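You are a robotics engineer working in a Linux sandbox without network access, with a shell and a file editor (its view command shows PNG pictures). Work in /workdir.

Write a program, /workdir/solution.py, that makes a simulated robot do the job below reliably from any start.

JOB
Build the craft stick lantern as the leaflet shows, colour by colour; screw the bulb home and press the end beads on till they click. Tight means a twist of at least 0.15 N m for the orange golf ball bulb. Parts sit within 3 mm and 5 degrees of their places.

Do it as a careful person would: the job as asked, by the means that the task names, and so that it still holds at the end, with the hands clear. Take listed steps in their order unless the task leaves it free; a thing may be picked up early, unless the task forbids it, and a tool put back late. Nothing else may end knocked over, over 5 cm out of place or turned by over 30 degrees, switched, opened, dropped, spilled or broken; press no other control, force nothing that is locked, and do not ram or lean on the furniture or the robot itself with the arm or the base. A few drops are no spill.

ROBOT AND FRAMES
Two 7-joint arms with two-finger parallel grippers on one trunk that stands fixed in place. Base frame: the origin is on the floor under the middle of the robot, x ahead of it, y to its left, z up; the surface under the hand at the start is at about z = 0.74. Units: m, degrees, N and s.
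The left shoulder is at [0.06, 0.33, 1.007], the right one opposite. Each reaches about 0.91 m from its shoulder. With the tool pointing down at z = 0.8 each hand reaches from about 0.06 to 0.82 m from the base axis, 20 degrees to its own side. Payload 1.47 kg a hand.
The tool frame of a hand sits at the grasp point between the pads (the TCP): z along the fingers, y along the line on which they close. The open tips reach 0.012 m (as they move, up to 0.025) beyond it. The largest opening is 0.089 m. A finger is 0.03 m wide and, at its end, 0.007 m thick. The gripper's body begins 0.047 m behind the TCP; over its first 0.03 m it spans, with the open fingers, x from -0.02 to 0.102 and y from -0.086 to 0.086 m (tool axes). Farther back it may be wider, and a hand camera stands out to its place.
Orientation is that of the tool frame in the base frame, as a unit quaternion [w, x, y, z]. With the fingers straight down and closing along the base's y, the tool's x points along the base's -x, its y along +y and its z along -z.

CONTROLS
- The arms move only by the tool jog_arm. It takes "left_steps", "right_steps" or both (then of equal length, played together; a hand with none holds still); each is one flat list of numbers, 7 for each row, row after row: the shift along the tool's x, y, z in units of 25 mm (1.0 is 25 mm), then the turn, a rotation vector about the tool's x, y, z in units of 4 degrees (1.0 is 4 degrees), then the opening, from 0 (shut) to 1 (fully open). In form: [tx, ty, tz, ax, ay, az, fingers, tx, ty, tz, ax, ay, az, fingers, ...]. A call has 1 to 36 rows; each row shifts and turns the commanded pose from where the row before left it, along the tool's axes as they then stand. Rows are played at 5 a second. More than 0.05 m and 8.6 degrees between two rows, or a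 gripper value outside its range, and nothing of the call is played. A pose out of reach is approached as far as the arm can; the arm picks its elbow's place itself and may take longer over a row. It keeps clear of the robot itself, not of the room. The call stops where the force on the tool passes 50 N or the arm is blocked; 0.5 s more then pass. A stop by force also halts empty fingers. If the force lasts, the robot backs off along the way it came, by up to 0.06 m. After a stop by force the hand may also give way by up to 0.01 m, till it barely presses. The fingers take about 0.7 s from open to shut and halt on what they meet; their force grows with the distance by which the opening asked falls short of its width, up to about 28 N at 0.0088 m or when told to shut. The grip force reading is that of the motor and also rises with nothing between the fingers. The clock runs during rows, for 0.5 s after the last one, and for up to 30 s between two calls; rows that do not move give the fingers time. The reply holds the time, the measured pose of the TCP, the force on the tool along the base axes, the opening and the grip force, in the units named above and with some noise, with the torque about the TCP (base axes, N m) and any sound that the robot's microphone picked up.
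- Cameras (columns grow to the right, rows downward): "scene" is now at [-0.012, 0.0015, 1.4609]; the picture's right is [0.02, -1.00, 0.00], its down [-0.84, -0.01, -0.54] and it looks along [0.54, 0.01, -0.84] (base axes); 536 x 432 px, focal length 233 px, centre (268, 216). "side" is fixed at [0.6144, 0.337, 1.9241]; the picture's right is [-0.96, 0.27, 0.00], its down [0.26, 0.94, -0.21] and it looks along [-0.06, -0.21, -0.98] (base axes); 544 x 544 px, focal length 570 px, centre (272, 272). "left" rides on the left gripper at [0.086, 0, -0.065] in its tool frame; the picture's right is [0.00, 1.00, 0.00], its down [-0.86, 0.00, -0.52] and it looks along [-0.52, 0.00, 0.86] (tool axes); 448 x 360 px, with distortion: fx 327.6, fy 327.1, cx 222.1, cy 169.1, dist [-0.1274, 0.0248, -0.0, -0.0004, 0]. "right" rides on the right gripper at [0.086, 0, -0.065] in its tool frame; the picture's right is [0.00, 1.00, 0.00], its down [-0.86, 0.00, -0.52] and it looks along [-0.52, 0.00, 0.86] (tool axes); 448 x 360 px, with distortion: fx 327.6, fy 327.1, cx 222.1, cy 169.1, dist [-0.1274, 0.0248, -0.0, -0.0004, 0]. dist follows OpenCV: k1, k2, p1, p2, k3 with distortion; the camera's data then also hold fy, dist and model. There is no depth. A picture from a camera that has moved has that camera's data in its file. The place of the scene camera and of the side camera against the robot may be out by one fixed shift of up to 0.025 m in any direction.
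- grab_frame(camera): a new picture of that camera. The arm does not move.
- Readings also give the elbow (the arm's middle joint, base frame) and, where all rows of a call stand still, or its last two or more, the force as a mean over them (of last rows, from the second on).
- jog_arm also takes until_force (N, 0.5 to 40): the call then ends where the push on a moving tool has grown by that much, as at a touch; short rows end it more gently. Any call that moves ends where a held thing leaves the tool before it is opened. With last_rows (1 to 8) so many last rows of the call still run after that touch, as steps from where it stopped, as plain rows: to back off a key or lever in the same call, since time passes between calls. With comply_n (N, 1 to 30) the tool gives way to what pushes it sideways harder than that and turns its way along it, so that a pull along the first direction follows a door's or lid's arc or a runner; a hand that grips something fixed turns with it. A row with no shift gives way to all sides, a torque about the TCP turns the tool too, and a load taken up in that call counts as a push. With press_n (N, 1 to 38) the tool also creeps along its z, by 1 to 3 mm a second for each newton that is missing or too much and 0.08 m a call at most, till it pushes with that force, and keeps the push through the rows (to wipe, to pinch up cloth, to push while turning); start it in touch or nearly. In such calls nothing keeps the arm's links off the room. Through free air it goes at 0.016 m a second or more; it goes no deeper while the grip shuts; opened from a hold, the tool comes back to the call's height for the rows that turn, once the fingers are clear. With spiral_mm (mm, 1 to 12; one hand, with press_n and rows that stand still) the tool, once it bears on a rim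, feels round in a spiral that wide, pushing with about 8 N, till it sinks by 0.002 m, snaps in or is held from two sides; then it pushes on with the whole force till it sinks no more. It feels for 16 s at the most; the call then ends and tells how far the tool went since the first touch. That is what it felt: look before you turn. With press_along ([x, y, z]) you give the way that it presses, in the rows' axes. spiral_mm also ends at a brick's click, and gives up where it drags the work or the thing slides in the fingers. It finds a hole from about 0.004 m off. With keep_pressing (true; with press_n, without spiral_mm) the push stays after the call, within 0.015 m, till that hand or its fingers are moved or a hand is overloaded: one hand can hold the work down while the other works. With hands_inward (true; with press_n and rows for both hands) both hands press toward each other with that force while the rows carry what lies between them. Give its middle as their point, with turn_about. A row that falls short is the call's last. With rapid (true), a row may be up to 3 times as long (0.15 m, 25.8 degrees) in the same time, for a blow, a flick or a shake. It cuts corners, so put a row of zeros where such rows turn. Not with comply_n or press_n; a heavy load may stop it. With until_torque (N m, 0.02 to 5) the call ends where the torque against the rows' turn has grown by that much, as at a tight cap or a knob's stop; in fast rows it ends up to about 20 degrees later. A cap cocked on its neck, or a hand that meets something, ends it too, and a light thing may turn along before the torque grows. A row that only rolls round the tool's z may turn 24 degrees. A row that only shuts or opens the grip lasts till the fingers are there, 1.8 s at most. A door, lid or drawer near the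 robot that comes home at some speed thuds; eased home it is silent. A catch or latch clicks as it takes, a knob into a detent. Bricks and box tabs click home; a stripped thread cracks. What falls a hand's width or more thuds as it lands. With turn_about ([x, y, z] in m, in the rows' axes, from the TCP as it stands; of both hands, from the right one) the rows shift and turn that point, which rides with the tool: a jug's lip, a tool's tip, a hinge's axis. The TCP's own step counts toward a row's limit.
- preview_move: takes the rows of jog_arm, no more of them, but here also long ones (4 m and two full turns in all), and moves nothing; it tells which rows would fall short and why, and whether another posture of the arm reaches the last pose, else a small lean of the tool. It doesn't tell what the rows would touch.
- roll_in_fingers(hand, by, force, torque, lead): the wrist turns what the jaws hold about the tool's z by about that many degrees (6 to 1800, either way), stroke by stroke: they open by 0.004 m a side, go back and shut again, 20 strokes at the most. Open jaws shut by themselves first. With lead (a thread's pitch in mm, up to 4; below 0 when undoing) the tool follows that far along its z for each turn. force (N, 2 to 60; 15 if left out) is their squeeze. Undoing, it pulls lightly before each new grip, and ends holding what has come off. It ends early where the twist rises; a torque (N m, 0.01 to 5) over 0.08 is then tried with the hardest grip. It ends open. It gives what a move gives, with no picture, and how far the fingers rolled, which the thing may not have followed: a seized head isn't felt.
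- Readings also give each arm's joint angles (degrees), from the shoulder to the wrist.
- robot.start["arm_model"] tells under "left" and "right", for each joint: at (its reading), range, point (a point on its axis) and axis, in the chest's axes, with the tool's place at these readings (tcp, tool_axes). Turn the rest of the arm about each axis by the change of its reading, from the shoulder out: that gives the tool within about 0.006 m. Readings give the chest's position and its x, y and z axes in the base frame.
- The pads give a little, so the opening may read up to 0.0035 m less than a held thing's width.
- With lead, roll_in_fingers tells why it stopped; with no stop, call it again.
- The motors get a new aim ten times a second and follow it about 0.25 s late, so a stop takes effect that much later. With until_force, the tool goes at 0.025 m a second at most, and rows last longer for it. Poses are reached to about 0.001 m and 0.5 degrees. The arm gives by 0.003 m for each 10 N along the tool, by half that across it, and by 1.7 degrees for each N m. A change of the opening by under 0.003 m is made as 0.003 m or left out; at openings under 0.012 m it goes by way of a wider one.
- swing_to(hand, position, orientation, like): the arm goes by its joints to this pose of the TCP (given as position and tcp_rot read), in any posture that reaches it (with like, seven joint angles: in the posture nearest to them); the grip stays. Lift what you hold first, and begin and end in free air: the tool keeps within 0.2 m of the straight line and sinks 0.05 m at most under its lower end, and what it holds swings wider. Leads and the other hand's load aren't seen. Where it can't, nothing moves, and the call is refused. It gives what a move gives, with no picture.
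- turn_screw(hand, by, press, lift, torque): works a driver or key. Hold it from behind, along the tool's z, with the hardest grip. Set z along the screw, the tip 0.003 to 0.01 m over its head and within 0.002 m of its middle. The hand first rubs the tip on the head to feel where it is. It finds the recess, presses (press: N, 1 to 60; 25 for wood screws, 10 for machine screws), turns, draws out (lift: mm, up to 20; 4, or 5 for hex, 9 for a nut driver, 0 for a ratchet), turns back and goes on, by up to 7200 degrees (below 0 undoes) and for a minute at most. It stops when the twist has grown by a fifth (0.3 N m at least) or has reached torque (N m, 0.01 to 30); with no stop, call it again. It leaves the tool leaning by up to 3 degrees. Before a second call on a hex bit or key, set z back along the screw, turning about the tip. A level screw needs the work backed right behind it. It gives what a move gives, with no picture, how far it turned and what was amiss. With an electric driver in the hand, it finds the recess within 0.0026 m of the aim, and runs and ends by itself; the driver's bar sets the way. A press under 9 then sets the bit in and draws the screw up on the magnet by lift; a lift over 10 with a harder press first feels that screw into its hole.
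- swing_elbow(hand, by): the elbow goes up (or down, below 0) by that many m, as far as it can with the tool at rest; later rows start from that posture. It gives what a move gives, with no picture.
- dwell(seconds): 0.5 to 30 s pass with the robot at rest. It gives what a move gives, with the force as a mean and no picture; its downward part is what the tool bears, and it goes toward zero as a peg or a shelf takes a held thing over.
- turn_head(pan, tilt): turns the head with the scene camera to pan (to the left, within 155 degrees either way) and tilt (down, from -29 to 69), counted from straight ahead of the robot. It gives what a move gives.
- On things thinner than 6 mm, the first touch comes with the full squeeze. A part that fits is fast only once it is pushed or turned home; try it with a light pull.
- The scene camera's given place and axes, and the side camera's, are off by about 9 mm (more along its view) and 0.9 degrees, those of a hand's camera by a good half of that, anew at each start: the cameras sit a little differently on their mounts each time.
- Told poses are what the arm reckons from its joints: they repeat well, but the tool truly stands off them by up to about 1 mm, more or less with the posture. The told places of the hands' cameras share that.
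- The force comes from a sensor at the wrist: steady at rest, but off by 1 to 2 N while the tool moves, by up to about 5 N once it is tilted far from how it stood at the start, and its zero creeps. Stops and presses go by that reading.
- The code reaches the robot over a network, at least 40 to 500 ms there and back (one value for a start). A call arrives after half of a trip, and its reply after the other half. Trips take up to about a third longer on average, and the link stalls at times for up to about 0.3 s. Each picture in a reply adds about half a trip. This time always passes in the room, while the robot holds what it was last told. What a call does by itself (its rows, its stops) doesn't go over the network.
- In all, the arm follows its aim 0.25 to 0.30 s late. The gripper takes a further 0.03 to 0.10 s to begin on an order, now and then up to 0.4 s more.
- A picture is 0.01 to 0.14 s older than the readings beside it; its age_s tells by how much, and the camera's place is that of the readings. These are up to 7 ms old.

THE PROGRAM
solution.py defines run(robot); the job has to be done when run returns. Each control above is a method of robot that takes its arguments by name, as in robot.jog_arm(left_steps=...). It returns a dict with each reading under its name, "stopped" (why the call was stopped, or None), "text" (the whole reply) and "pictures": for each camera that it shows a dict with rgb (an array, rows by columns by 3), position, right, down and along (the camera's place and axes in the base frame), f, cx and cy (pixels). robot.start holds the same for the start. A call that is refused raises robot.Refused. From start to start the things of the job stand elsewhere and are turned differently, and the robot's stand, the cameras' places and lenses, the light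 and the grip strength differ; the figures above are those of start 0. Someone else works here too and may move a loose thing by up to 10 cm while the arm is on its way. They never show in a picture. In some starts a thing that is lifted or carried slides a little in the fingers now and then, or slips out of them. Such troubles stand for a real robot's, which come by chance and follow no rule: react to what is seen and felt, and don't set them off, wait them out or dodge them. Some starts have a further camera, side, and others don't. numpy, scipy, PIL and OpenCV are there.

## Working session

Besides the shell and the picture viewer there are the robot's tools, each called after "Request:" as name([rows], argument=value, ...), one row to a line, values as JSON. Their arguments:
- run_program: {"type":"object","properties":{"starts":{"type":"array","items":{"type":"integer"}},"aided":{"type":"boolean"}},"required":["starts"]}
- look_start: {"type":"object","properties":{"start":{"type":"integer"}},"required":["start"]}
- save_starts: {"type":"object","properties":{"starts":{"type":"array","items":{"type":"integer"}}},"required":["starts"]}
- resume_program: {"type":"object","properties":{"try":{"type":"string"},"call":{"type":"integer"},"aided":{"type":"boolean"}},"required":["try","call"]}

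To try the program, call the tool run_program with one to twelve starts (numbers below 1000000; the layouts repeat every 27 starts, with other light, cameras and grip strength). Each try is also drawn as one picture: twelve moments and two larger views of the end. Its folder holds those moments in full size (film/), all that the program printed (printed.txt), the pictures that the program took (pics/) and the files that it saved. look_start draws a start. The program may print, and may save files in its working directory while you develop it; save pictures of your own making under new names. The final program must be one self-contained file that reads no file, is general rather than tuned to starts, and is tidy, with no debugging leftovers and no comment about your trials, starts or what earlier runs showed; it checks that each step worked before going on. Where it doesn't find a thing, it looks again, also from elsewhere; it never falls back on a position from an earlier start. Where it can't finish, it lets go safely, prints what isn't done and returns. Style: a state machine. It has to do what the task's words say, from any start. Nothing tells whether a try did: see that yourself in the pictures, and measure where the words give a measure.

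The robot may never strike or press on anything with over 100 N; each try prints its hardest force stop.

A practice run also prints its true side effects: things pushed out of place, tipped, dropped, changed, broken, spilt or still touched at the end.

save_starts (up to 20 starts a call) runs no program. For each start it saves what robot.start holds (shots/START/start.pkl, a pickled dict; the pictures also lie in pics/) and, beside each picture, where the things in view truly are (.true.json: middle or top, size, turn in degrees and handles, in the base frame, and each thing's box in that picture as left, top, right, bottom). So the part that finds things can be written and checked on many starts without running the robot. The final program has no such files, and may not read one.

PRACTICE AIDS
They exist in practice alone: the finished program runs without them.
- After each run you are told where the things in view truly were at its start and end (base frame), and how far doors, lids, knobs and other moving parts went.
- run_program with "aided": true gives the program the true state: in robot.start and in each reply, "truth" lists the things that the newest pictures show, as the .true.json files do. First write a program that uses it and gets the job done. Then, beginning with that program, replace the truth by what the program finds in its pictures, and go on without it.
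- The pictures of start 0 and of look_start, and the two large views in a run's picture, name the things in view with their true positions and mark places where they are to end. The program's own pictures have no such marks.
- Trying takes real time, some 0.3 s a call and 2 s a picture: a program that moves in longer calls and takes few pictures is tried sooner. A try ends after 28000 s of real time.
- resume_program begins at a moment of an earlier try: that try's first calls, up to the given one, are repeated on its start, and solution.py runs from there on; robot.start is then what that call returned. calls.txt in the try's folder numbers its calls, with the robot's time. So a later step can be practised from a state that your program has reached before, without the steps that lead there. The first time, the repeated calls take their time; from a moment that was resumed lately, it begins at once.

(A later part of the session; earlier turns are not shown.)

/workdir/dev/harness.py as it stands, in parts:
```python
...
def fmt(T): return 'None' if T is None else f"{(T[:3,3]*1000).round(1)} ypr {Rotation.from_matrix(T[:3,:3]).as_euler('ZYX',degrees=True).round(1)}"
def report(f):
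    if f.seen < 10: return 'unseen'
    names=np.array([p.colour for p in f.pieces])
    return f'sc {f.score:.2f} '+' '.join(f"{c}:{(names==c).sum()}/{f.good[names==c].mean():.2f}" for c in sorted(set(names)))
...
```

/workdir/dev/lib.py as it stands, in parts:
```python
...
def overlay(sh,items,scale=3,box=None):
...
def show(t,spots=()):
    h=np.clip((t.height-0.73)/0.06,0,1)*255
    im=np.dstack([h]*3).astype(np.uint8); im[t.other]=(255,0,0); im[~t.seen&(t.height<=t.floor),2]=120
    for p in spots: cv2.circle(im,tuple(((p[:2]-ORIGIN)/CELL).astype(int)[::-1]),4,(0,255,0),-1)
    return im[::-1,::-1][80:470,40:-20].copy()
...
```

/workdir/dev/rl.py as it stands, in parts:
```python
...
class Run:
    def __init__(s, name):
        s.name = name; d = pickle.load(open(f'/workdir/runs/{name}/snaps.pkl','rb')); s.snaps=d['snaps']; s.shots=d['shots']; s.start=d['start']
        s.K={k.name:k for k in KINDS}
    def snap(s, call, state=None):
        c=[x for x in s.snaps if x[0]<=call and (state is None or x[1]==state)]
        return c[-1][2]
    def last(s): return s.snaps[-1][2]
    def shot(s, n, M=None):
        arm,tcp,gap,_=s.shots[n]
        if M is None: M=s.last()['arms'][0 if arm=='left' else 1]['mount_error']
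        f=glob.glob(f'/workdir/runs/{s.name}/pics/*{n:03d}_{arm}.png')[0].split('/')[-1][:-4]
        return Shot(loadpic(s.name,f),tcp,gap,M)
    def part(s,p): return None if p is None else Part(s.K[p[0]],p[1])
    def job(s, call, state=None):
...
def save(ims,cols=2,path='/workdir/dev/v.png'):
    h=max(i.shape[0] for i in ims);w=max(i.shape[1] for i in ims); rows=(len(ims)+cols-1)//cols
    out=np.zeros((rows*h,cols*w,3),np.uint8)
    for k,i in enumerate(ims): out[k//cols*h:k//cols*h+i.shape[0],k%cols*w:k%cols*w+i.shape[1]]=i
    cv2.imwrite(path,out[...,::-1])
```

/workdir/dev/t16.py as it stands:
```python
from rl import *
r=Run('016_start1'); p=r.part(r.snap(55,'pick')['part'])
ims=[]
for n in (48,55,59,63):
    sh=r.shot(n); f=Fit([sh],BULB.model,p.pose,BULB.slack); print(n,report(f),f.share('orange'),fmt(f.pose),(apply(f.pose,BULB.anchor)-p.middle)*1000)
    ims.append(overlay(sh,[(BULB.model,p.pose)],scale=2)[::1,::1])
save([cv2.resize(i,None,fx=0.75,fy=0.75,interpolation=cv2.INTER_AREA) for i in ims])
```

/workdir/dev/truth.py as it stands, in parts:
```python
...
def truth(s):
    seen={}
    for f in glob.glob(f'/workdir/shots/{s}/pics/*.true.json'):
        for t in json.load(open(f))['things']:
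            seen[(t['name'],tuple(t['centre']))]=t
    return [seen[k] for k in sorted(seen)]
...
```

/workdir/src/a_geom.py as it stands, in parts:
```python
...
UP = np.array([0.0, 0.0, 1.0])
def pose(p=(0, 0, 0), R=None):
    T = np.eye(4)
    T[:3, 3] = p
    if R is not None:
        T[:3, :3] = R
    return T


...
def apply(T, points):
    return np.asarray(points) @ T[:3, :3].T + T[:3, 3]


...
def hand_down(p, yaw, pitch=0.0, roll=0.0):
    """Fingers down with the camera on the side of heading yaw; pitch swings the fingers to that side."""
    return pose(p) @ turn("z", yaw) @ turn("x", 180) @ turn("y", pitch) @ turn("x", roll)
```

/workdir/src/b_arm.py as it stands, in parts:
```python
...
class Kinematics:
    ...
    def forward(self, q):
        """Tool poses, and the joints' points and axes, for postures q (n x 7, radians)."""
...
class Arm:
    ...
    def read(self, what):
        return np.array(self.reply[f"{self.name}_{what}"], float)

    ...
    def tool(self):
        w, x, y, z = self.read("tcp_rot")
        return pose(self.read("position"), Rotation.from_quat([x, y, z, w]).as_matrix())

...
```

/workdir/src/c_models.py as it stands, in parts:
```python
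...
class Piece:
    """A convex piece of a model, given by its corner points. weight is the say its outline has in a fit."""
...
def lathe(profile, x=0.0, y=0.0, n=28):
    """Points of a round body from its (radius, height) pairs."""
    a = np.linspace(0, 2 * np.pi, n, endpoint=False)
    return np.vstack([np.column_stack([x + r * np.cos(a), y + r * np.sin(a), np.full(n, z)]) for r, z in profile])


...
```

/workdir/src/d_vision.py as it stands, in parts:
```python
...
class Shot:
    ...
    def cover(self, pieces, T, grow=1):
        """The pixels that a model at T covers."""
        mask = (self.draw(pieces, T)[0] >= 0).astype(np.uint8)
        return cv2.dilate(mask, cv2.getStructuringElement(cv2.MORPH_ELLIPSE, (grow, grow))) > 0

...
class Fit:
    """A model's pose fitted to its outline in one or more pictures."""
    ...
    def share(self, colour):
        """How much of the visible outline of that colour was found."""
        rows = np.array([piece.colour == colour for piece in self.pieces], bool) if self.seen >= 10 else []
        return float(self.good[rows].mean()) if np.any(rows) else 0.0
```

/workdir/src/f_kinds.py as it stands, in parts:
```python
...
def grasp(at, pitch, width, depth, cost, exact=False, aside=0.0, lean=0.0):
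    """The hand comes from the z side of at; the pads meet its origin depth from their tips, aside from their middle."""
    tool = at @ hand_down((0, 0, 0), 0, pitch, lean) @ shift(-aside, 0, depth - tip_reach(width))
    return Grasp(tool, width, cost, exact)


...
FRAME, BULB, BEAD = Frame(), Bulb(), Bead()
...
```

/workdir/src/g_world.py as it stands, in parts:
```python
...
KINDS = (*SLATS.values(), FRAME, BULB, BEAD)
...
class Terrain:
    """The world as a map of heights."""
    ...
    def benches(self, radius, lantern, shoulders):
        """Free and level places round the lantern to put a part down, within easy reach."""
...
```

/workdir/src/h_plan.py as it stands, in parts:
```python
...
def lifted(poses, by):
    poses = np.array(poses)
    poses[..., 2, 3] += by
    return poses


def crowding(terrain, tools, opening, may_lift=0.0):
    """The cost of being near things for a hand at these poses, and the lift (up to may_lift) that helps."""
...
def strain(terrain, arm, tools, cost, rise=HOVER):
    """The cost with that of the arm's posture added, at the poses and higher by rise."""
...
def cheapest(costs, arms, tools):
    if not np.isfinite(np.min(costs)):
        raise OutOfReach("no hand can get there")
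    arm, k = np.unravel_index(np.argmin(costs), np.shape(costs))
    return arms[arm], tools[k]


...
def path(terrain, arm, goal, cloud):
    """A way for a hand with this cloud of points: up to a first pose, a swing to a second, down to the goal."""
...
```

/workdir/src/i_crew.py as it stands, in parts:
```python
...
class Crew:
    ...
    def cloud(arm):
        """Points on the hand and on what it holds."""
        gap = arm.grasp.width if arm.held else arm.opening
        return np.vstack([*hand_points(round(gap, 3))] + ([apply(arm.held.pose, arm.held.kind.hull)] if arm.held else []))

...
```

View /workdir/dev/v.png

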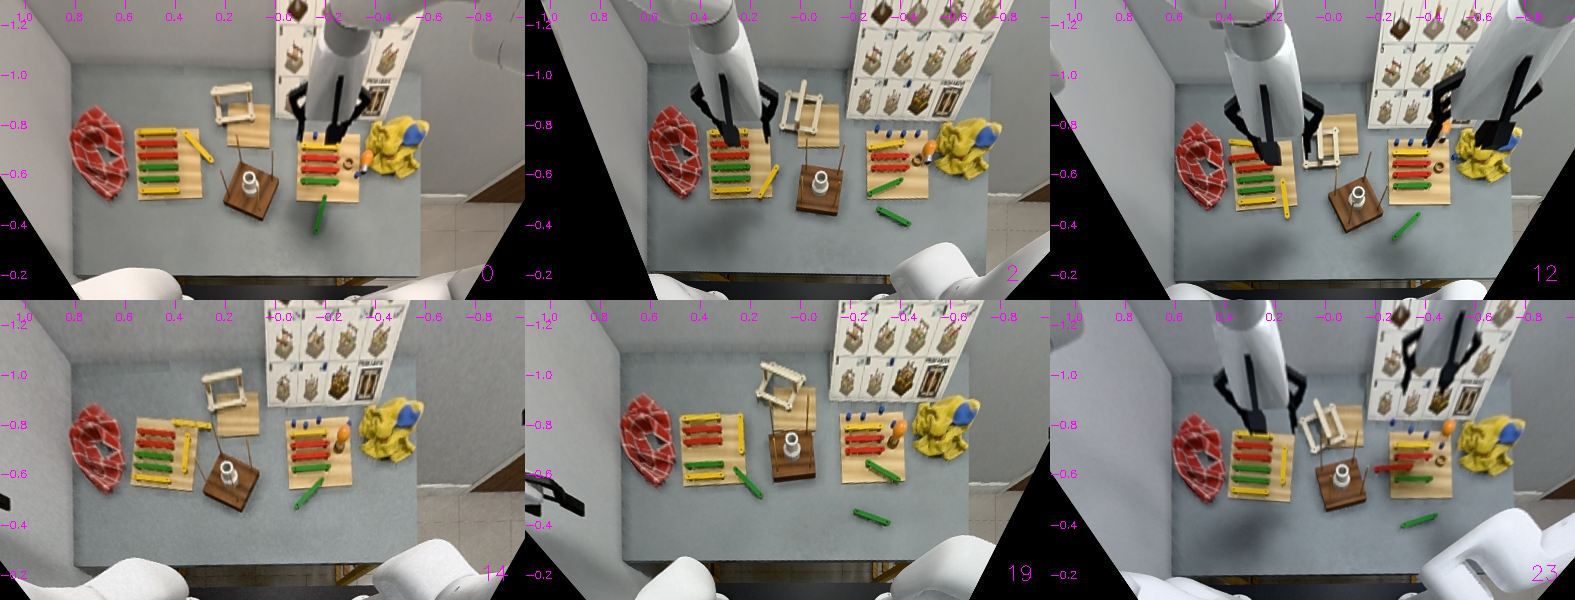

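```bash
cd /workdir && ls runs/016_start1/pics | head -50 | tr '\n' ' '; ls runs/016_start1/pics | wc -l; head -5 runs/016_start1/calls.txt; cat runs/016_start1/pics/*.json | head -c 600
```

```text
000_left.json 000_left.png 000_right.json 000_right.png 000_scene.json 000_scene.png 000_side.json 000_side.png 007_right.json 007_right.png 011_right.json 011_right.png 015_right.json 015_right.png 019_right.json 019_right.png 023_right.json 023_right.png 027_right.json 027_right.png 030_right.json 030_right.png 034_right.json 034_right.png 037_right.json 037_right.png 041_right.json 041_right.png 046_left.json 046_left.png 050_left.json 050_left.png 054_left.json 054_left.png 058_left.json 058_left.png 062_left.json 062_left.png 065_left.json 065_left.png 070_right.json 070_right.png 075_right.json 075_right.png 080_right.json 080_right.png 084_right.json 084_right.png 088_right.json 088_right.png 214
1 6.5 s swing_to
2 10.3 s swing_to
3 13.0 s swing_to
4 14.8 s jog_arm
5 14.9 s grab_frame
{"position": [0.2813, 0.1368, 1.1546], "right": [-0.0013, 1.0, 0.0014], "down": [0.8569, 0.0004, 0.5154], "along": [0.5154, 0.0018, -0.8569], "f": 327.6, "cx": 222.1, "cy": 169.1, "fy": 327.1, "dist": [-0.1274, 0.0248, -0.0, -0.0004, 0], "model": "radial", "age_s": 0.023}{"position": [0.3708, -0.6587, 1.0798], "right": [-0.0007, 1.0, 0.0009], "down": [0.8555, 0.0001, 0.5178], "along": [0.5178, 0.0011, -0.8555], "f": 327.6, "cx": 222.1, "cy": 169.1, "fy": 327.1, "dist": [-0.1274, 0.0248, -0.0, -0.0004, 0], "model": "radial", "age_s": 0.05}{"position": [-0.0039, 0.0094, 1.4699], "right": [0.0954
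```

```bash
cd /workdir/dev && python - <<'EOF'
import re
s=open('rl.py').read()
s=s.replace("""        f=glob.glob(f'/workdir/runs/{s.name}/pics/*{n:03d}_{arm}.png')[0].split('/')[-1][:-4]
""","""        f=s.files[n]
""").replace("""        s.K={k.name:k for k in KINDS}
""","""        s.K={k.name:k for k in KINDS}
        fs=sorted((f.split('/')[-1][:-4] for f in glob.glob(f'/workdir/runs/{name}/pics/*.png')),key=lambda f:int(f.split('_')[0])); fs=[f for f in fs if not f.startswith('000')]
        if len(fs)!=len(s.shots): print('pics',len(fs),'shots',len(s.shots))
        s.files=dict(zip(sorted(s.shots)[::-1],fs[::-1]))
""")
open('rl.py','w').write(s)
EOF
python t16.py
```

```text
48 metal:16/0.69/+0.04 orange:72/0.96/+0.04 0.9583333333333334 [ 636.2 -317.3  749. ] ypr [ 0.65  0.03 10.63] [-0.0153 -0.2939 -0.698 ]
55 metal:17/0.53/-0.18 orange:71/0.97/-0.11 0.971830985915493 [ 632.4 -316.6  748.5] ypr [1.2  3.2  9.78] [-0.9007  1.2    -1.0823]
59 metal:20/0.65/-0.05 orange:107/0.71/-0.12 0.7102803738317757 [ 637.3 -314.7  748.3] ypr [ 0.56 -0.58 11.38] [ 0.5517  1.6202 -1.4738]
63 metal:45/0.49/+0.56 orange:122/0.41/+0.14 0.4098360655737705 [ 636.7 -325.9  750.2] ypr [ 0.75 -0.09  0.86] [ 0.2631 -0.1932  1.4058]
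```

View /workdir/dev/v.png

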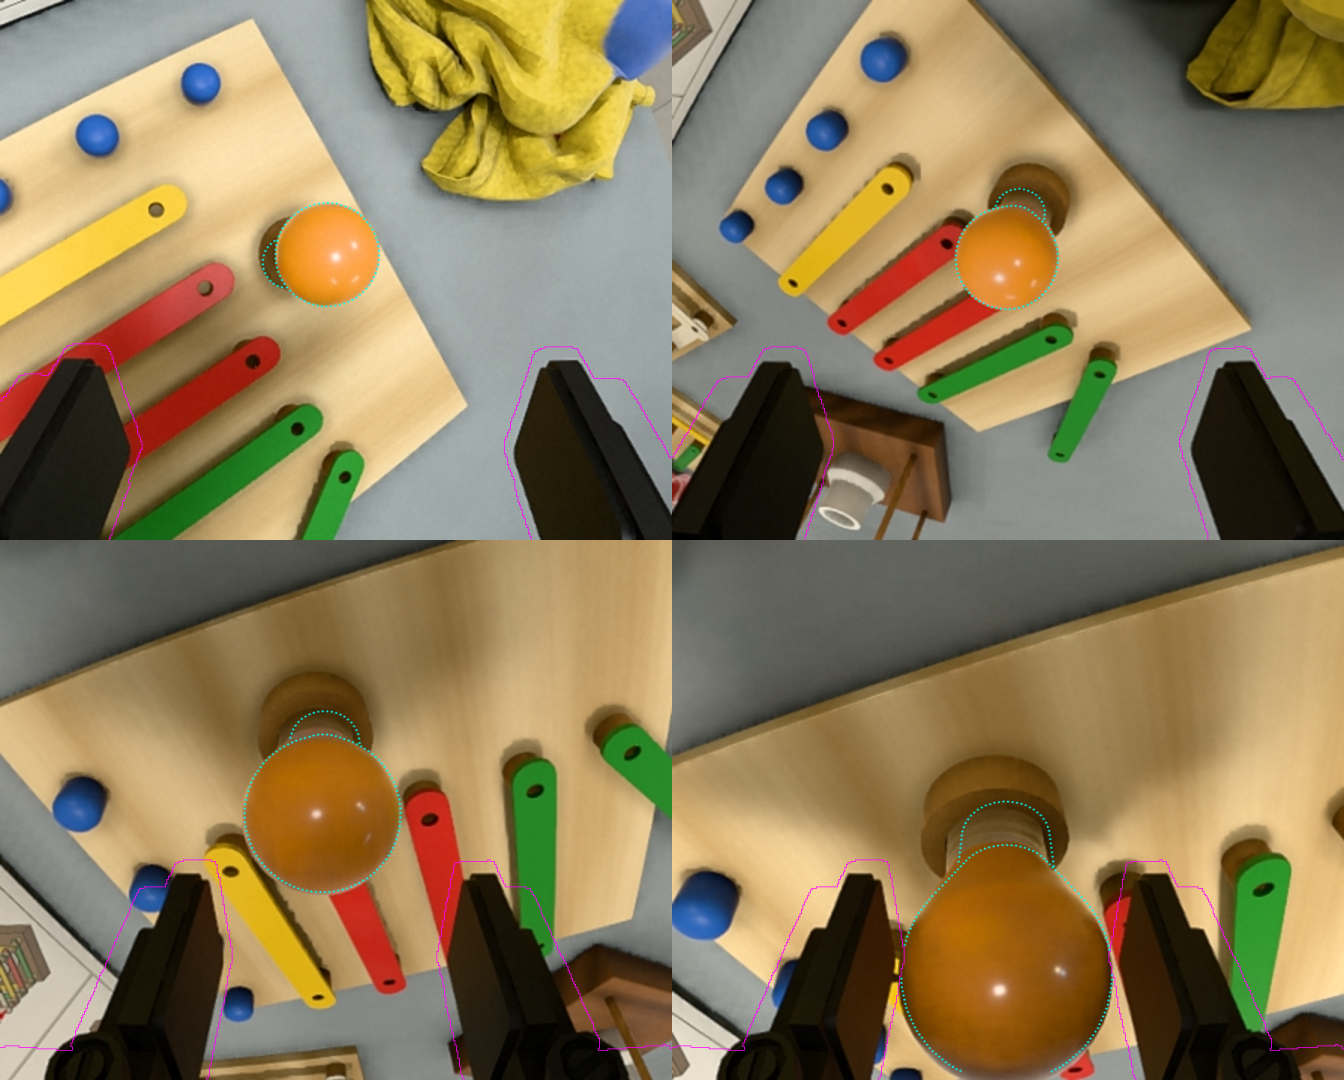

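```bash
cd /workdir && grep -nE '^(==|!!|  )|REFUSED' runs/016_start9/trace.txt | cut -c1-220 | head -50; grep -B12 -A6 -m1 'REFUSED' runs/016_start9/trace.txt | cut -c1-250
```

```text
1:== survey bulb call 0 t 0 tries 0
47:  pickplan [0.866 0.161 0.76 ] inf None None False
48:  pickplan [0.866 0.161 0.76 ] inf None None False
49:  base [545.4  83.  740.6] ypr [116.3  -0.1  -0. ] ['[-2.9 -3.6 -9.3] ypr [-0.3  0.9 -0.2]', '[ -4.4  -5.8 -12.2] ypr [ 0.5  0.2 -0.2]'] [('bul', 0.3), ('bea', -1.0)] 18
50:== choose bulb call 45 t 78.5 tries 0
51:== inspect bulb call 45 t 78.5 tries 0
63:  part [ 625.9 -284.8  754.1] ypr [-95.4  70.   -8.2] axis [ 0.05 -0.94  0.34]
64:== pick bulb call 56 t 119.7 tries 0
65:  pickplan [ 0.629 -0.333  0.772] 1.5 right True [-0.04  0.77 -0.64]
75:!! pick the bulb is not where it was
76:== recover bulb call 65 t 134.1 tries 1
81:== choose bulb call 69 t 139.0 tries 1
82:== inspect bulb call 69 t 139.0 tries 1
92:  part [ 621.8 -282.5  759.6] ypr [-77.7  78.6   4.5] axis [ 0.13 -0.97  0.2 ]
93:== pick bulb call 78 t 152.5 tries 1
94:  pickplan [ 0.628 -0.333  0.77 ] 1.9 right True [-0.1   0.74 -0.66]
108:  held [24.4  0.7 57.7] ypr [  0.2  27.5 179.5] world [ 622.7 -282.6  806.9] ypr [ 97.  -76.1  -0.1] rel [-361.9   93.    66.8] ypr [-19.4 -76.1  -0. ]
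109:== route bulb call 91 t 169.8 tries 1
110:  choice 0.1 [543.1  87.3 865.6] ypr [ 116.8   27.5 -179.4]
111:== mount bulb call 91 t 169.8 tries 1
117:!! mount the bulb does not show in the fingers
118:== recover bulb call 96 t 177.8 tries 2
122:== lay_aside bulb call 99 t 180.9 tries 2
124:101 swing_to REFUSED it found no way there; nothing moved
125:!! lay_aside swing_to was refused: it found no way there; nothing moved
126:== recover bulb call 101 t 184.3 tries 3
129:== lay_aside bulb call 103 t 185.4 tries 3
130:104 swing_to REFUSED it found no way there; nothing moved
131:!! lay_aside swing_to was refused: it found no way there; nothing moved
132:== recover bulb call 104 t 185.4 tries 4
135:== lay_aside bulb call 106 t 188.5 tries 4
136:107 swing_to REFUSED it found no way there; nothing moved
137:!! lay_aside swing_to was refused: it found no way there; nothing moved
138:== recover bulb call 107 t 188.5 tries 5
141:== lay_aside bulb call 109 t 191.2 tries 5
142:110 swing_to REFUSED it found no way there; nothing moved
143:!! lay_aside swing_to was refused: it found no way there; nothing moved
144:== recover bulb call 110 t 191.2 tries 6
147:== lay_aside bulb call 112 t 194.0 tries 6
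148:113 swing_to REFUSED it found no way there; nothing moved
149:!! lay_aside swing_to was refused: it found no way there; nothing moved
150:== recover bulb call 113 t 194.0 tries 7
153:== lay_aside bulb call 115 t 196.8 tries 7
154:116 swing_to REFUSED it found no way there; nothing moved
155:!! lay_aside swing_to was refused: it found no way there; nothing moved
156:== recover bulb call 116 t 196.8 tries 8
159:== lay_aside bulb call 118 t 199.6 tries 8
160:119 swing_to REFUSED it found no way there; nothing moved
161:!! lay_aside swing_to was refused: it found no way there; nothing moved
162:== recover bulb call 119 t 199.6 tries 9
92 jog_a right=1 t=172.6 r p[0.6299, -0.3418, 0.857] z[-0.1   0.74 -0.66] F[0.4, -0.2, 0.0] T[-0.01, 0.03, 0.03] g 0.0445 J[ -25   42   10   84   37   80 -129]
93 swing  t=175.5 r p[0.5429, 0.0879, 0.968] z[ 0.2  -0.42 -0.89] F[0.0, 0.2, -0.2] T[-0.01, 0.0, 0.0] g 0.0445 J[ 52  49  -4  47 -22  96 -67]
94 jog_a right=3 t=176.9 r p[0.5436, 0.0872, 0.9085] z[ 0.2  -0.42 -0.89] F[0.1, 0.1, -0.3] T[-0.01, 0.01, -0.01] g 0.0445 J[ 52  48  -3  58 -23  86 -63]
95 jog_a right=1 t=177.8 r p[0.5434, 0.0872, 0.9084] z[ 0.2  -0.42 -0.89] F[-0.1, 0.1, -0.1] T[0.01, -0.01, 0.01] g 0.0445 J[ 52  48  -3  58 -23  86 -63]
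96 grab_ camer=right
!! mount the bulb does not show in the fingers
== recover bulb call 96 t 177.8 tries 2
97 jog_a right=2 t=180.0 r p[0.5431, 0.0866, 0.9233] z[ 0.19 -0.42 -0.89] F[0.0, -0.1, -0.4] T[0.0, -0.01, 0.01] g 0.0445 J[ 52  48  -3  56 -23  88 -64]
98 jog_a right=1 t=180.9 r p[0.5433, 0.0867, 0.9234] z[ 0.2  -0.42 -0.89] F[0.0, -0.2, -0.1] T[0.04, 0.01, 0.0] g 0.0445 J[ 52  48  -3  56 -23  88 -64]
99 grab_ camer=right
== lay_aside bulb call 99 t 180.9 tries 2
100 jog_a right=1 t=184.3 r p[0.5427, 0.0874, 0.9524] z[ 0.2  -0.42 -0.89] F[-0.1, -0.2, -0.1] T[0.04, 0.0, 0.01] g 0.0445 J[ 52  48  -3  51 -23  93 -66]
101 swing_to REFUSED it found no way there; nothing moved
!! lay_aside swing_to was refused: it found no way there; nothing moved
== recover bulb call 101 t 184.3 tries 3
102 jog_a right=1 t=185.4 r p[0.5427, 0.0874, 0.9527] z[ 0.2  -0.42 -0.89] F[0.0, -0.2, 0.0] T[0.05, 0.01, 0.01] g 0.0445 J[ 52  48  -3  51 -23  93 -66]
103 grab_ camer=right
== lay_aside bulb call 103 t 185.4 tries 3
104 swing_to REFUSED it found no way there; nothing moved
```

```bash
cd /workdir/dev && cat > t16.py <<'EOF'
from rl import *
r=Run('016_start9'); p=r.part(r.snap(56,'pick')['part'])
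ims=[]
print(sorted(r.shots)[10:24])
for n in (48,52,56,65):
    if n not in r.shots: n=min(k for k in r.shots if k>=n)
    sh=r.shot(n); f=Fit([sh],BULB.model,p.pose,BULB.slack); print(n,report(f),f.share('orange'),fmt(f.pose),(apply(f.pose,BULB.anchor)-p.middle)*1000)
    ims.append(overlay(sh,[(BULB.model,p.pose)],scale=2))
h=r.part(r.snap(91,'mount')['arms'][1]['held'])
for n in (91,96):
    sh=r.shot(n); f=Fit([sh],BULB.model,sh.tool@h.pose,BULB.slack_in_hand); print(n,report(f))
    ims.append(overlay(sh,[(BULB.model,sh.tool@h.pose)],scale=2))
save([cv2.resize(i,None,fx=0.6,fy=0.6,interpolation=cv2.INTER_AREA) for i in ims],3)
EOF
python t16.py
```

```text
[36, 39, 42, 45, 49, 52, 56, 61, 65, 69, 72, 75, 78, 83]
49 metal:28/0.93/+0.07 orange:72/0.90/-0.04 0.9027777777777778 [ 625.8 -283.7  751.4] ypr [-97.17  73.   -13.56] [ 3.0981  0.4333 -5.5702]
52 black:21/0.48/+0.22 metal:36/0.53/-0.31 orange:59/0.86/-0.15 0.864406779661017 [ 622.1 -287.2  753.3] ypr [-98.09  74.37 -13.5 ] [-1.4775 -3.5023 -4.7676]
56 metal:17/0.24/-0.43 orange:66/0.80/-0.22 0.803030303030303 [ 621.8 -281.7  748.5] ypr [-94.6   68.11  -8.92] [-2.7616  3.7381 -4.0909]
65 metal:44/0.86/+0.21 orange:136/0.52/-0.20 0.5220588235294118 [ 622.6 -282.9  752.3] ypr [-97.27  73.2  -14.16] [ 0.3091  1.2401 -4.8479]
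91 metal:48/0.94/+0.31 orange:93/0.55/+0.02
96 metal:48/0.98/+0.18 orange:93/0.10/+0.04
```

View /workdir/dev/v.png

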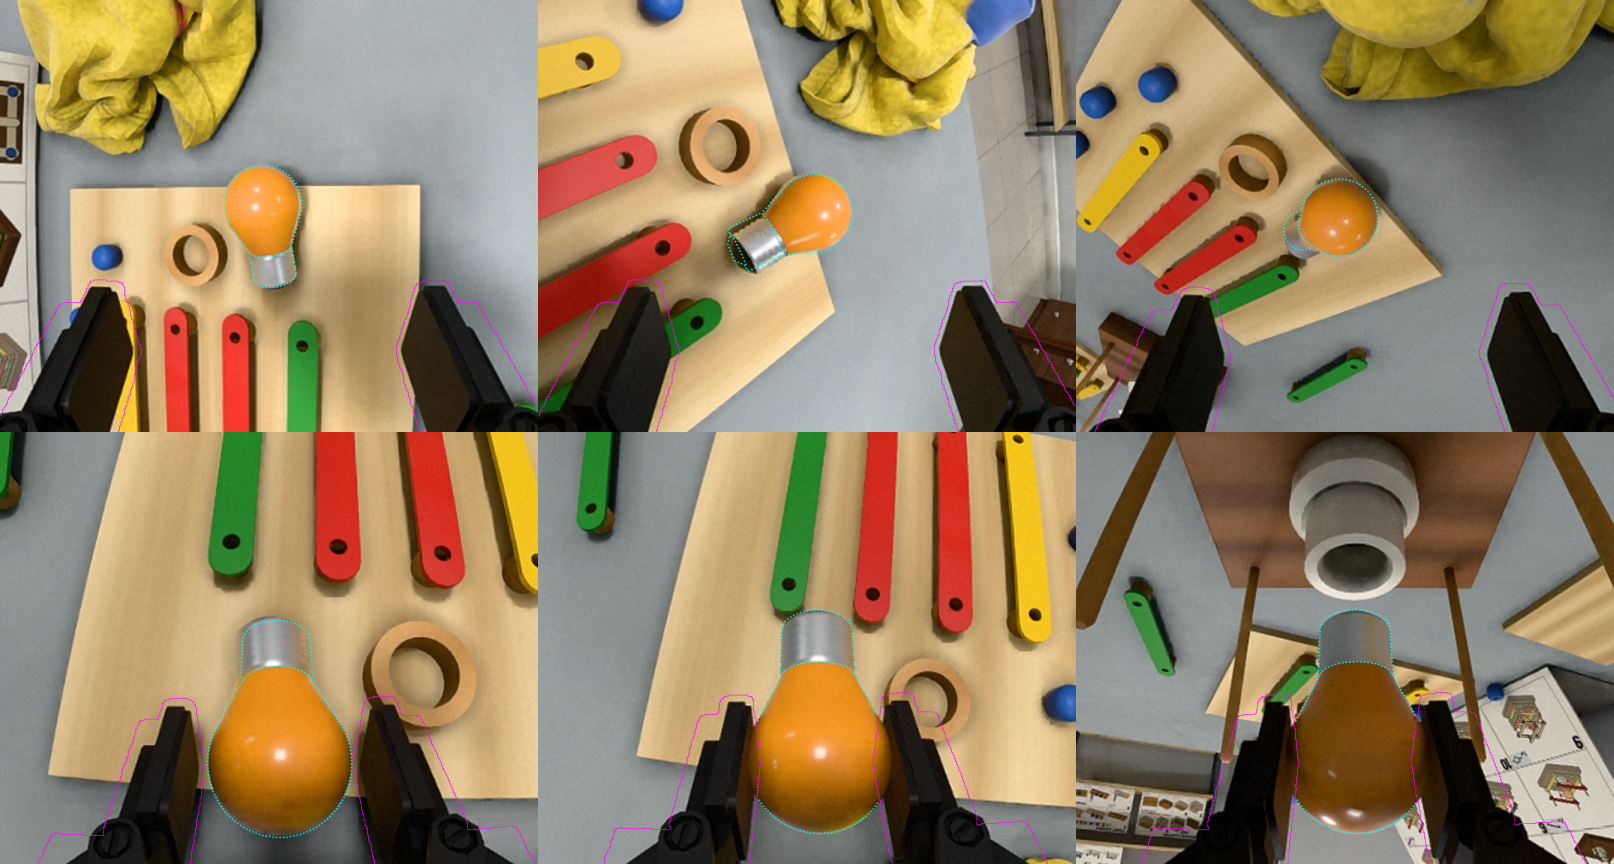

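```bash
cd /workdir/dev && cat > t17.py <<'EOF'
from rl import *
def hsv(sh,mask):
    H=cv2.cvtColor(sh.smooth/255,cv2.COLOR_RGB2HSV)[mask]
    return ' | '.join(str(np.percentile(H[:,k],(3,25,50,75,97)).round(2)) for k in range(3))
r=Run('016_start9'); h=r.part(r.snap(91,'mount')['arms'][1]['held']); p=r.part(r.snap(78,'pick')['part'])
for n in (49,52,65,91,96):
    sh=r.shot(n); T=sh.tool@h.pose if n>90 else p.pose
    m=cv2.erode(sh.cover(BULB.model[2:],T).astype(np.uint8),np.ones((5,5)))>0
    print(n,hsv(sh,m&~sh.hidden))
r=Run('016_start1'); p=r.part(r.snap(55,'pick')['part'])
for n in (48,55,59,63):
    sh=r.shot(n); m=cv2.erode(sh.cover(BULB.model[2:],p.pose).astype(np.uint8),np.ones((5,5)))>0
    print(n,hsv(sh,m&~sh.hidden))
    ring=[Piece(lathe([(0.02,0),(0.02,0.015)]))]
    m2=sh.cover(ring,pose((0.636,-0.327,0.749)))&~sh.cover(BULB.model,p.pose,7); print('  ring',hsv(sh,m2))
    m2=sh.cover([Piece(lathe([(0.015,0)]))],pose((0.66,-0.36,0.749)))&~sh.cover(BULB.model,p.pose,7)
    if m2.any(): print('  board',hsv(sh,m2))
for s in (1,9): print([t for t in truth(s).items() if 'bulb' in t[0] or 'ring' in t[0]] if isinstance(truth(s),dict) else truth(s))
EOF
python t17.py
```

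```text
49 [28.41 30.85 32.22 33.1  34.82] | [0.51 0.71 0.79 0.85 0.91] | [0.75 0.9  0.99 1.   1.  ]
52 [27.17 30.19 31.82 32.77 35.09] | [0.04 0.67 0.8  0.86 0.97] | [0.62 0.84 0.95 0.99 1.  ]
65 [28.58 32.79 33.64 34.62 36.54] | [0.63 0.86 0.9  0.97 1.  ] | [0.41 0.6  0.83 0.91 0.95]
91 [28.81 32.7  33.45 34.34 36.11] | [0.65 0.86 0.89 0.95 1.  ] | [0.39 0.61 0.86 0.93 0.97]
96 [24.02 31.46 32.73 33.55 34.61] | [0.41 0.86 0.92 0.97 1.  ] | [0.33 0.41 0.43 0.46 0.58]
48 [27.53 30.2  31.84 33.48 35.36] | [0.51 0.7  0.77 0.85 0.95] | [0.79 0.93 0.98 0.99 1.  ]
  ring [34.41 35.18 35.71 36.39 37.55] | [0.54 0.67 0.72 0.77 0.8 ] | [0.38 0.4  0.43 0.44 0.54]
  board [ 37.34  38.1   39.07  39.96 173.83] | [0.04 0.31 0.36 0.39 0.4 ] | [0.6  0.91 0.93 0.96 0.98]
55 [27.55 30.56 32.38 33.25 34.84] | [0.61 0.78 0.86 0.91 0.98] | [0.64 0.78 0.86 0.9  0.91]
  ring [34.16 34.81 35.14 35.5  36.24] | [0.59 0.79 0.82 0.85 0.89] | [0.29 0.35 0.39 0.42 0.48]
  board [36.07 36.84 37.36 37.92 40.13] | [0.37 0.39 0.42 0.46 0.48] | [0.41 0.72 0.77 0.83 0.86]
59 [28.93 32.06 33.14 33.81 35.11] | [0.69 0.86 0.91 0.94 0.99] | [0.52 0.58 0.63 0.66 0.69]
  ring [34.59 35.2  35.64 36.14 37.39] | [0.63 0.81 0.85 0.88 0.92] | [0.28 0.33 0.36 0.38 0.42]
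  board [36.78 37.21 37.54 37.9  43.55] | [0.4  0.46 0.49 0.55 0.58] | [0.2  0.51 0.54 0.57 0.59]
63 [26.95 32.48 33.45 33.9  34.96] | [0.57 0.89 0.94 0.98 1.  ] | [0.39 0.5  0.56 0.62 0.7 ]
  ring [34.89 35.52 35.84 36.22 37.31] | [0.53 0.81 0.85 0.89 0.93] | [0.26 0.35 0.39 0.44 0.51]
  board [36.85 37.33 37.6  37.95 39.85] | [0.44 0.46 0.49 0.55 0.58] | [0.44 0.56 0.6  0.63 0.66]
[{'name': 'blue end bead', 'centre': [0.734, -0.15, 0.757], 'size': [0.019, 0.019, 0.018], 'yaw': 87.0, 'tilt': 0, 'foot_top_z': [0.748, 0.766]}, {'name': 'green slat', 'centre': [0.482, -0.245, 0.752], 'size': [0.148, 0.018, 0.015], 'yaw': 130.0, 'tilt': 4, 'foot_top_z': [0.74, 0.765], 'box': [-26, 111, -9, 139]}, {'name': 'green slat', 'centre': [0.549, 0.345, 0.756], 'size': [0.148, 0.018, 0.015], 'yaw': -84.0, 'tilt': 0, 'foot_top_z': [0.748, 0.763], 'box': [312, 175, 413, 197]}, {'name': 'green slat', 'centre': [0.555, -0.222, 0.756], 'size': [0.148, 0.018, 0.015], 'yaw': -87.0, 'tilt': 0, 'foot_top_z': [0.748, 0.763], 'box': [-27, 178, 33, 197]}, {'name': 'green slat', 'centre': [0.592, 0.35, 0.756], 'size': [0.148, 0.018, 0.015], 'yaw': -84.0, 'tilt': 0, 'foot_top_z': [0.748, 0.763], 'box': [311, 198, 407, 220]}, {'name': 'handle frame', 'centre': [0.772, 0.049, 0.773], 'size': [0.148, 0.15, 0.05], 'yaw': -96.0, 'tilt': 0, 'foot_top_z': [0.748, 0.798], 'box': [130, 254, 217, 330]}, {'name': 'lantern base', 'centre': [0.499, 0.003, 0.813], 'size': [0.16, 0.16, 0.145], 'yaw': 136.0, 'tilt': 0, 'foot_top_z': [0.74, 0.885], 'box': [19, 71, 206, 272]}, {'name': 'orange golf ball bulb', 'centre': [0.636, -0.327, 0.785], 'size': [0.045, 0.045, 0.074], 'yaw': 93.0, 'tilt': 0, 'foot_top_z': [0.748, 0.822]}, {'name': 'red slat', 'centre': [0.599, -0.219, 0.756], 'size': [0.148, 0.018, 0.015], 'yaw':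 -87.0, 'tilt': 0, 'foot_top_z': [0.748, 0.763], 'box': [-26, 200, 42, 219]}, {'name': 'red slat', 'centre': [0.635, 0.355, 0.756], 'size': [0.148, 0.018, 0.015], 'yaw': -84.0, 'tilt': 0, 'foot_top_z': [0.748, 0.763], 'box': [310, 219, 402, 241]}, {'name': 'red slat', 'centre': [0.642, -0.217, 0.756], 'size': [0.148, 0.018, 0.015], 'yaw': -87.0, 'tilt': 0, 'foot_top_z': [0.748, 0.763], 'box': [-26, 220, 51, 239]}, {'name': 'red slat', 'centre': [0.678, 0.36, 0.756], 'size': [0.148, 0.018, 0.015], 'yaw': -84.0, 'tilt': 0, 'foot_top_z': [0.748, 0.763], 'box': [310, 238, 397, 259]}, {'name': 'yellow slat', 'centre': [0.506, 0.34, 0.756], 'size': [0.148, 0.018, 0.015], 'yaw': -84.0, 'tilt': 0, 'foot_top_z': [0.748, 0.763], 'box': [313, 148, 418, 173]}, {'name': 'yellow slat', 'centre': [0.627, 0.233, 0.756], 'size': [0.148, 0.018, 0.015], 'yaw': 6.0, 'tilt': 0, 'foot_top_z': [0.748, 0.763], 'box': [274, 188, 289, 263]}, {'name': 'yellow slat', 'centre': [0.685, -0.215, 0.756], 'size': [0.148, 0.018, 0.015], 'yaw': -87.0, 'tilt': 0, 'foot_top_z': [0.748, 0.763], 'box': [-18, 242, 36, 256]}, {'name': 'yellow slat', 'centre': [0.744, 0.287, 0.756], 'size': [0.148, 0.018, 0.015], 'yaw': -83.0, 'tilt': 0, 'foot_top_z': [0.748, 0.763], 'box': [263, 266, 348, 286]}]
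[{'name': 'blue end bead', 'centre': [0.834, -0.108, 0.749], 'size': [0.019, 0.019, 0.018], 'yaw': -13.0, 'tilt': 180, 'foot_top_z': [0.74, 0.758]}, {'name': 'green slat', 'centre': [0.463, -0.152, 0.748], 'size': [0.148, 0.018, 0.015], 'yaw': -75.0, 'tilt': 0, 'foot_top_z': [0.74, 0.755], 'box': [-26, 87, 6, 110]}, {'name': 'green slat', 'centre': [0.605, -0.19, 0.756], 'size': [0.148, 0.018, 0.015], 'yaw': -90.0, 'tilt': 0, 'foot_top_z': [0.748, 0.763], 'box': [-27, 182, 13, 197]}, {'name': 'green slat', 'centre': [0.605, 0.372, 0.756], 'size': [0.148, 0.018, 0.015], 'yaw': -87.0, 'tilt': 0, 'foot_top_z': [0.748, 0.763], 'box': [270, 181, 364, 200]}, {'name': 'green slat', 'centre': [0.648, 0.374, 0.756], 'size': [0.148, 0.018, 0.015], 'yaw': -87.0, 'tilt': 0, 'foot_top_z': [0.748, 0.763], 'box': [269, 203, 360, 220]}, {'name': 'handle frame', 'centre': [0.866, 0.161, 0.769], 'size': [0.148, 0.15, 0.05], 'yaw': 142.0, 'tilt': 4, 'foot_top_z': [0.739, 0.799], 'box': [140, 262, 238, 326]}, {'name': 'lantern base', 'centre': [0.546, 0.082, 0.813], 'size': [0.16, 0.16, 0.145], 'yaw': 26.0, 'tilt': 0, 'foot_top_z': [0.74, 0.885], 'box': [24, 83, 199, 250]}, {'name': 'orange golf ball bulb', 'centre': [0.626, -0.319, 0.767], 'size': [0.045, 0.045, 0.074], 'yaw': 18.0, 'tilt': 78, 'foot_top_z': [0.728, 0.806]}, {'name': 'red slat', 'centre': [0.648, -0.19, 0.756], 'size': [0.148, 0.018, 0.015], 'yaw': -90.0, 'tilt': 0, 'foot_top_z': [0.748, 0.763], 'box': [-26, 203, 21, 217]}, {'name': 'red slat', 'centre': [0.691, 0.377, 0.756], 'size': [0.148, 0.018, 0.015], 'yaw': -87.0, 'tilt': 0, 'foot_top_z': [0.748, 0.763], 'box': [268, 222, 355, 240]}, {'name': 'red slat', 'centre': [0.692, -0.19, 0.756], 'size': [0.148, 0.018, 0.015], 'yaw': -90.0, 'tilt': 0, 'foot_top_z': [0.748, 0.763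], 'box': [-26, 222, 29, 236]}, {'name': 'red slat', 'centre': [0.734, 0.379, 0.756], 'size': [0.148, 0.018, 0.015], 'yaw': -87.0, 'tilt': 0, 'foot_top_z': [0.748, 0.763], 'box': [268, 241, 348, 258]}, {'name': 'yellow slat', 'centre': [0.562, 0.37, 0.756], 'size': [0.148, 0.018, 0.015], 'yaw': -87.0, 'tilt': 0, 'foot_top_z': [0.748, 0.763], 'box': [271, 158, 369, 177]}, {'name': 'yellow slat', 'centre': [0.676, 0.256, 0.756], 'size': [0.148, 0.018, 0.015], 'yaw': 3.0, 'tilt': 0, 'foot_top_z': [0.748, 0.763], 'box': [234, 189, 247, 260]}, {'name': 'yellow slat', 'centre': [0.735, -0.19, 0.756], 'size': [0.148, 0.018, 0.015], 'yaw': -90.0, 'tilt': 0, 'foot_top_z': [0.748, 0.763], 'box': [-25, 239, 36, 255]}, {'name': 'yellow slat', 'centre': [0.777, 0.381, 0.756], 'size': [0.148, 0.018, 0.015], 'yaw': -87.0, 'tilt': 0, 'foot_top_z': [0.748, 0.763], 'box': [266, 258, 343, 275]}]
```

```bash
cd /workdir/dev && cat > t18.py <<'EOF'
from rl import *
r=Run('016_start9'); job=r.job(99,'lay_aside')
crew, arm, world = job.crew, job.arm, job.world
terrain, kind = Terrain(world), arm.held.kind
spots = terrain.benches(min(kind.size / 2 + 0.03, 0.09), world.base[:3, 3], [arm.kin.shoulder] * 2)
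print(spots)
tools = np.array([hand_down(spot + 0.028 * UP, yaw, 10) for spot in spots for yaw in range(0, 360, 30)])
cost = strain(terrain, arm, tools, crowding(terrain, tools, arm.grasp.width + 0.02)[0], 0.03 + kind.size)
tool = cheapest([cost], [arm], tools)[1]
a,b,q=path(terrain,arm,lifted(tool, 0.03 + kind.size),crew.cloud(arm))
print(fmt(a),fmt(b),q,arm.joints)
P=np.linspace(arm.joints,q,12); print(arm.kin.forward(np.radians(P))[0][:,:3,3])
cv2.imwrite('v.png',cv2.resize(show(terrain,spots)[...,::-1],None,fx=1.5,fy=1.5))
EOF
python t18.py
```

```text
[array([0.406 , 0.224 , 0.7406]), array([0.386 , 0.    , 0.7406]), array([0.432 , 0.29  , 0.7406]), array([ 0.65  , -0.032 ,  0.7406]), array([0.476 , 0.226 , 0.7406])]
[543.1  87.3 953.3] ypr [ 116.8    27.48 -179.4 ] [432.  290.  902.6] ypr [ 60. -10. 180.] [58.9291 48.8884  0.0489 58.3661  0.1627 62.7408 -1.0794] [ 51.6  48.   -2.9  55.7 -22.8  88.5 -64. ]
[[0.5428 0.0875 0.9235]
 [0.5345 0.1073 0.918 ]
 [0.5257 0.1269 0.9131]
 [0.5164 0.1464 0.9091]
 [0.5067 0.1656 0.9057]
 [0.4966 0.1846 0.9032]
 [0.4863 0.2032 0.9014]
 [0.4757 0.2215 0.9003]
 [0.4649 0.2393 0.8999]
 [0.454  0.2567 0.9001]
 [0.443  0.2736 0.9011]
 [0.432  0.29   0.9026]]
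```

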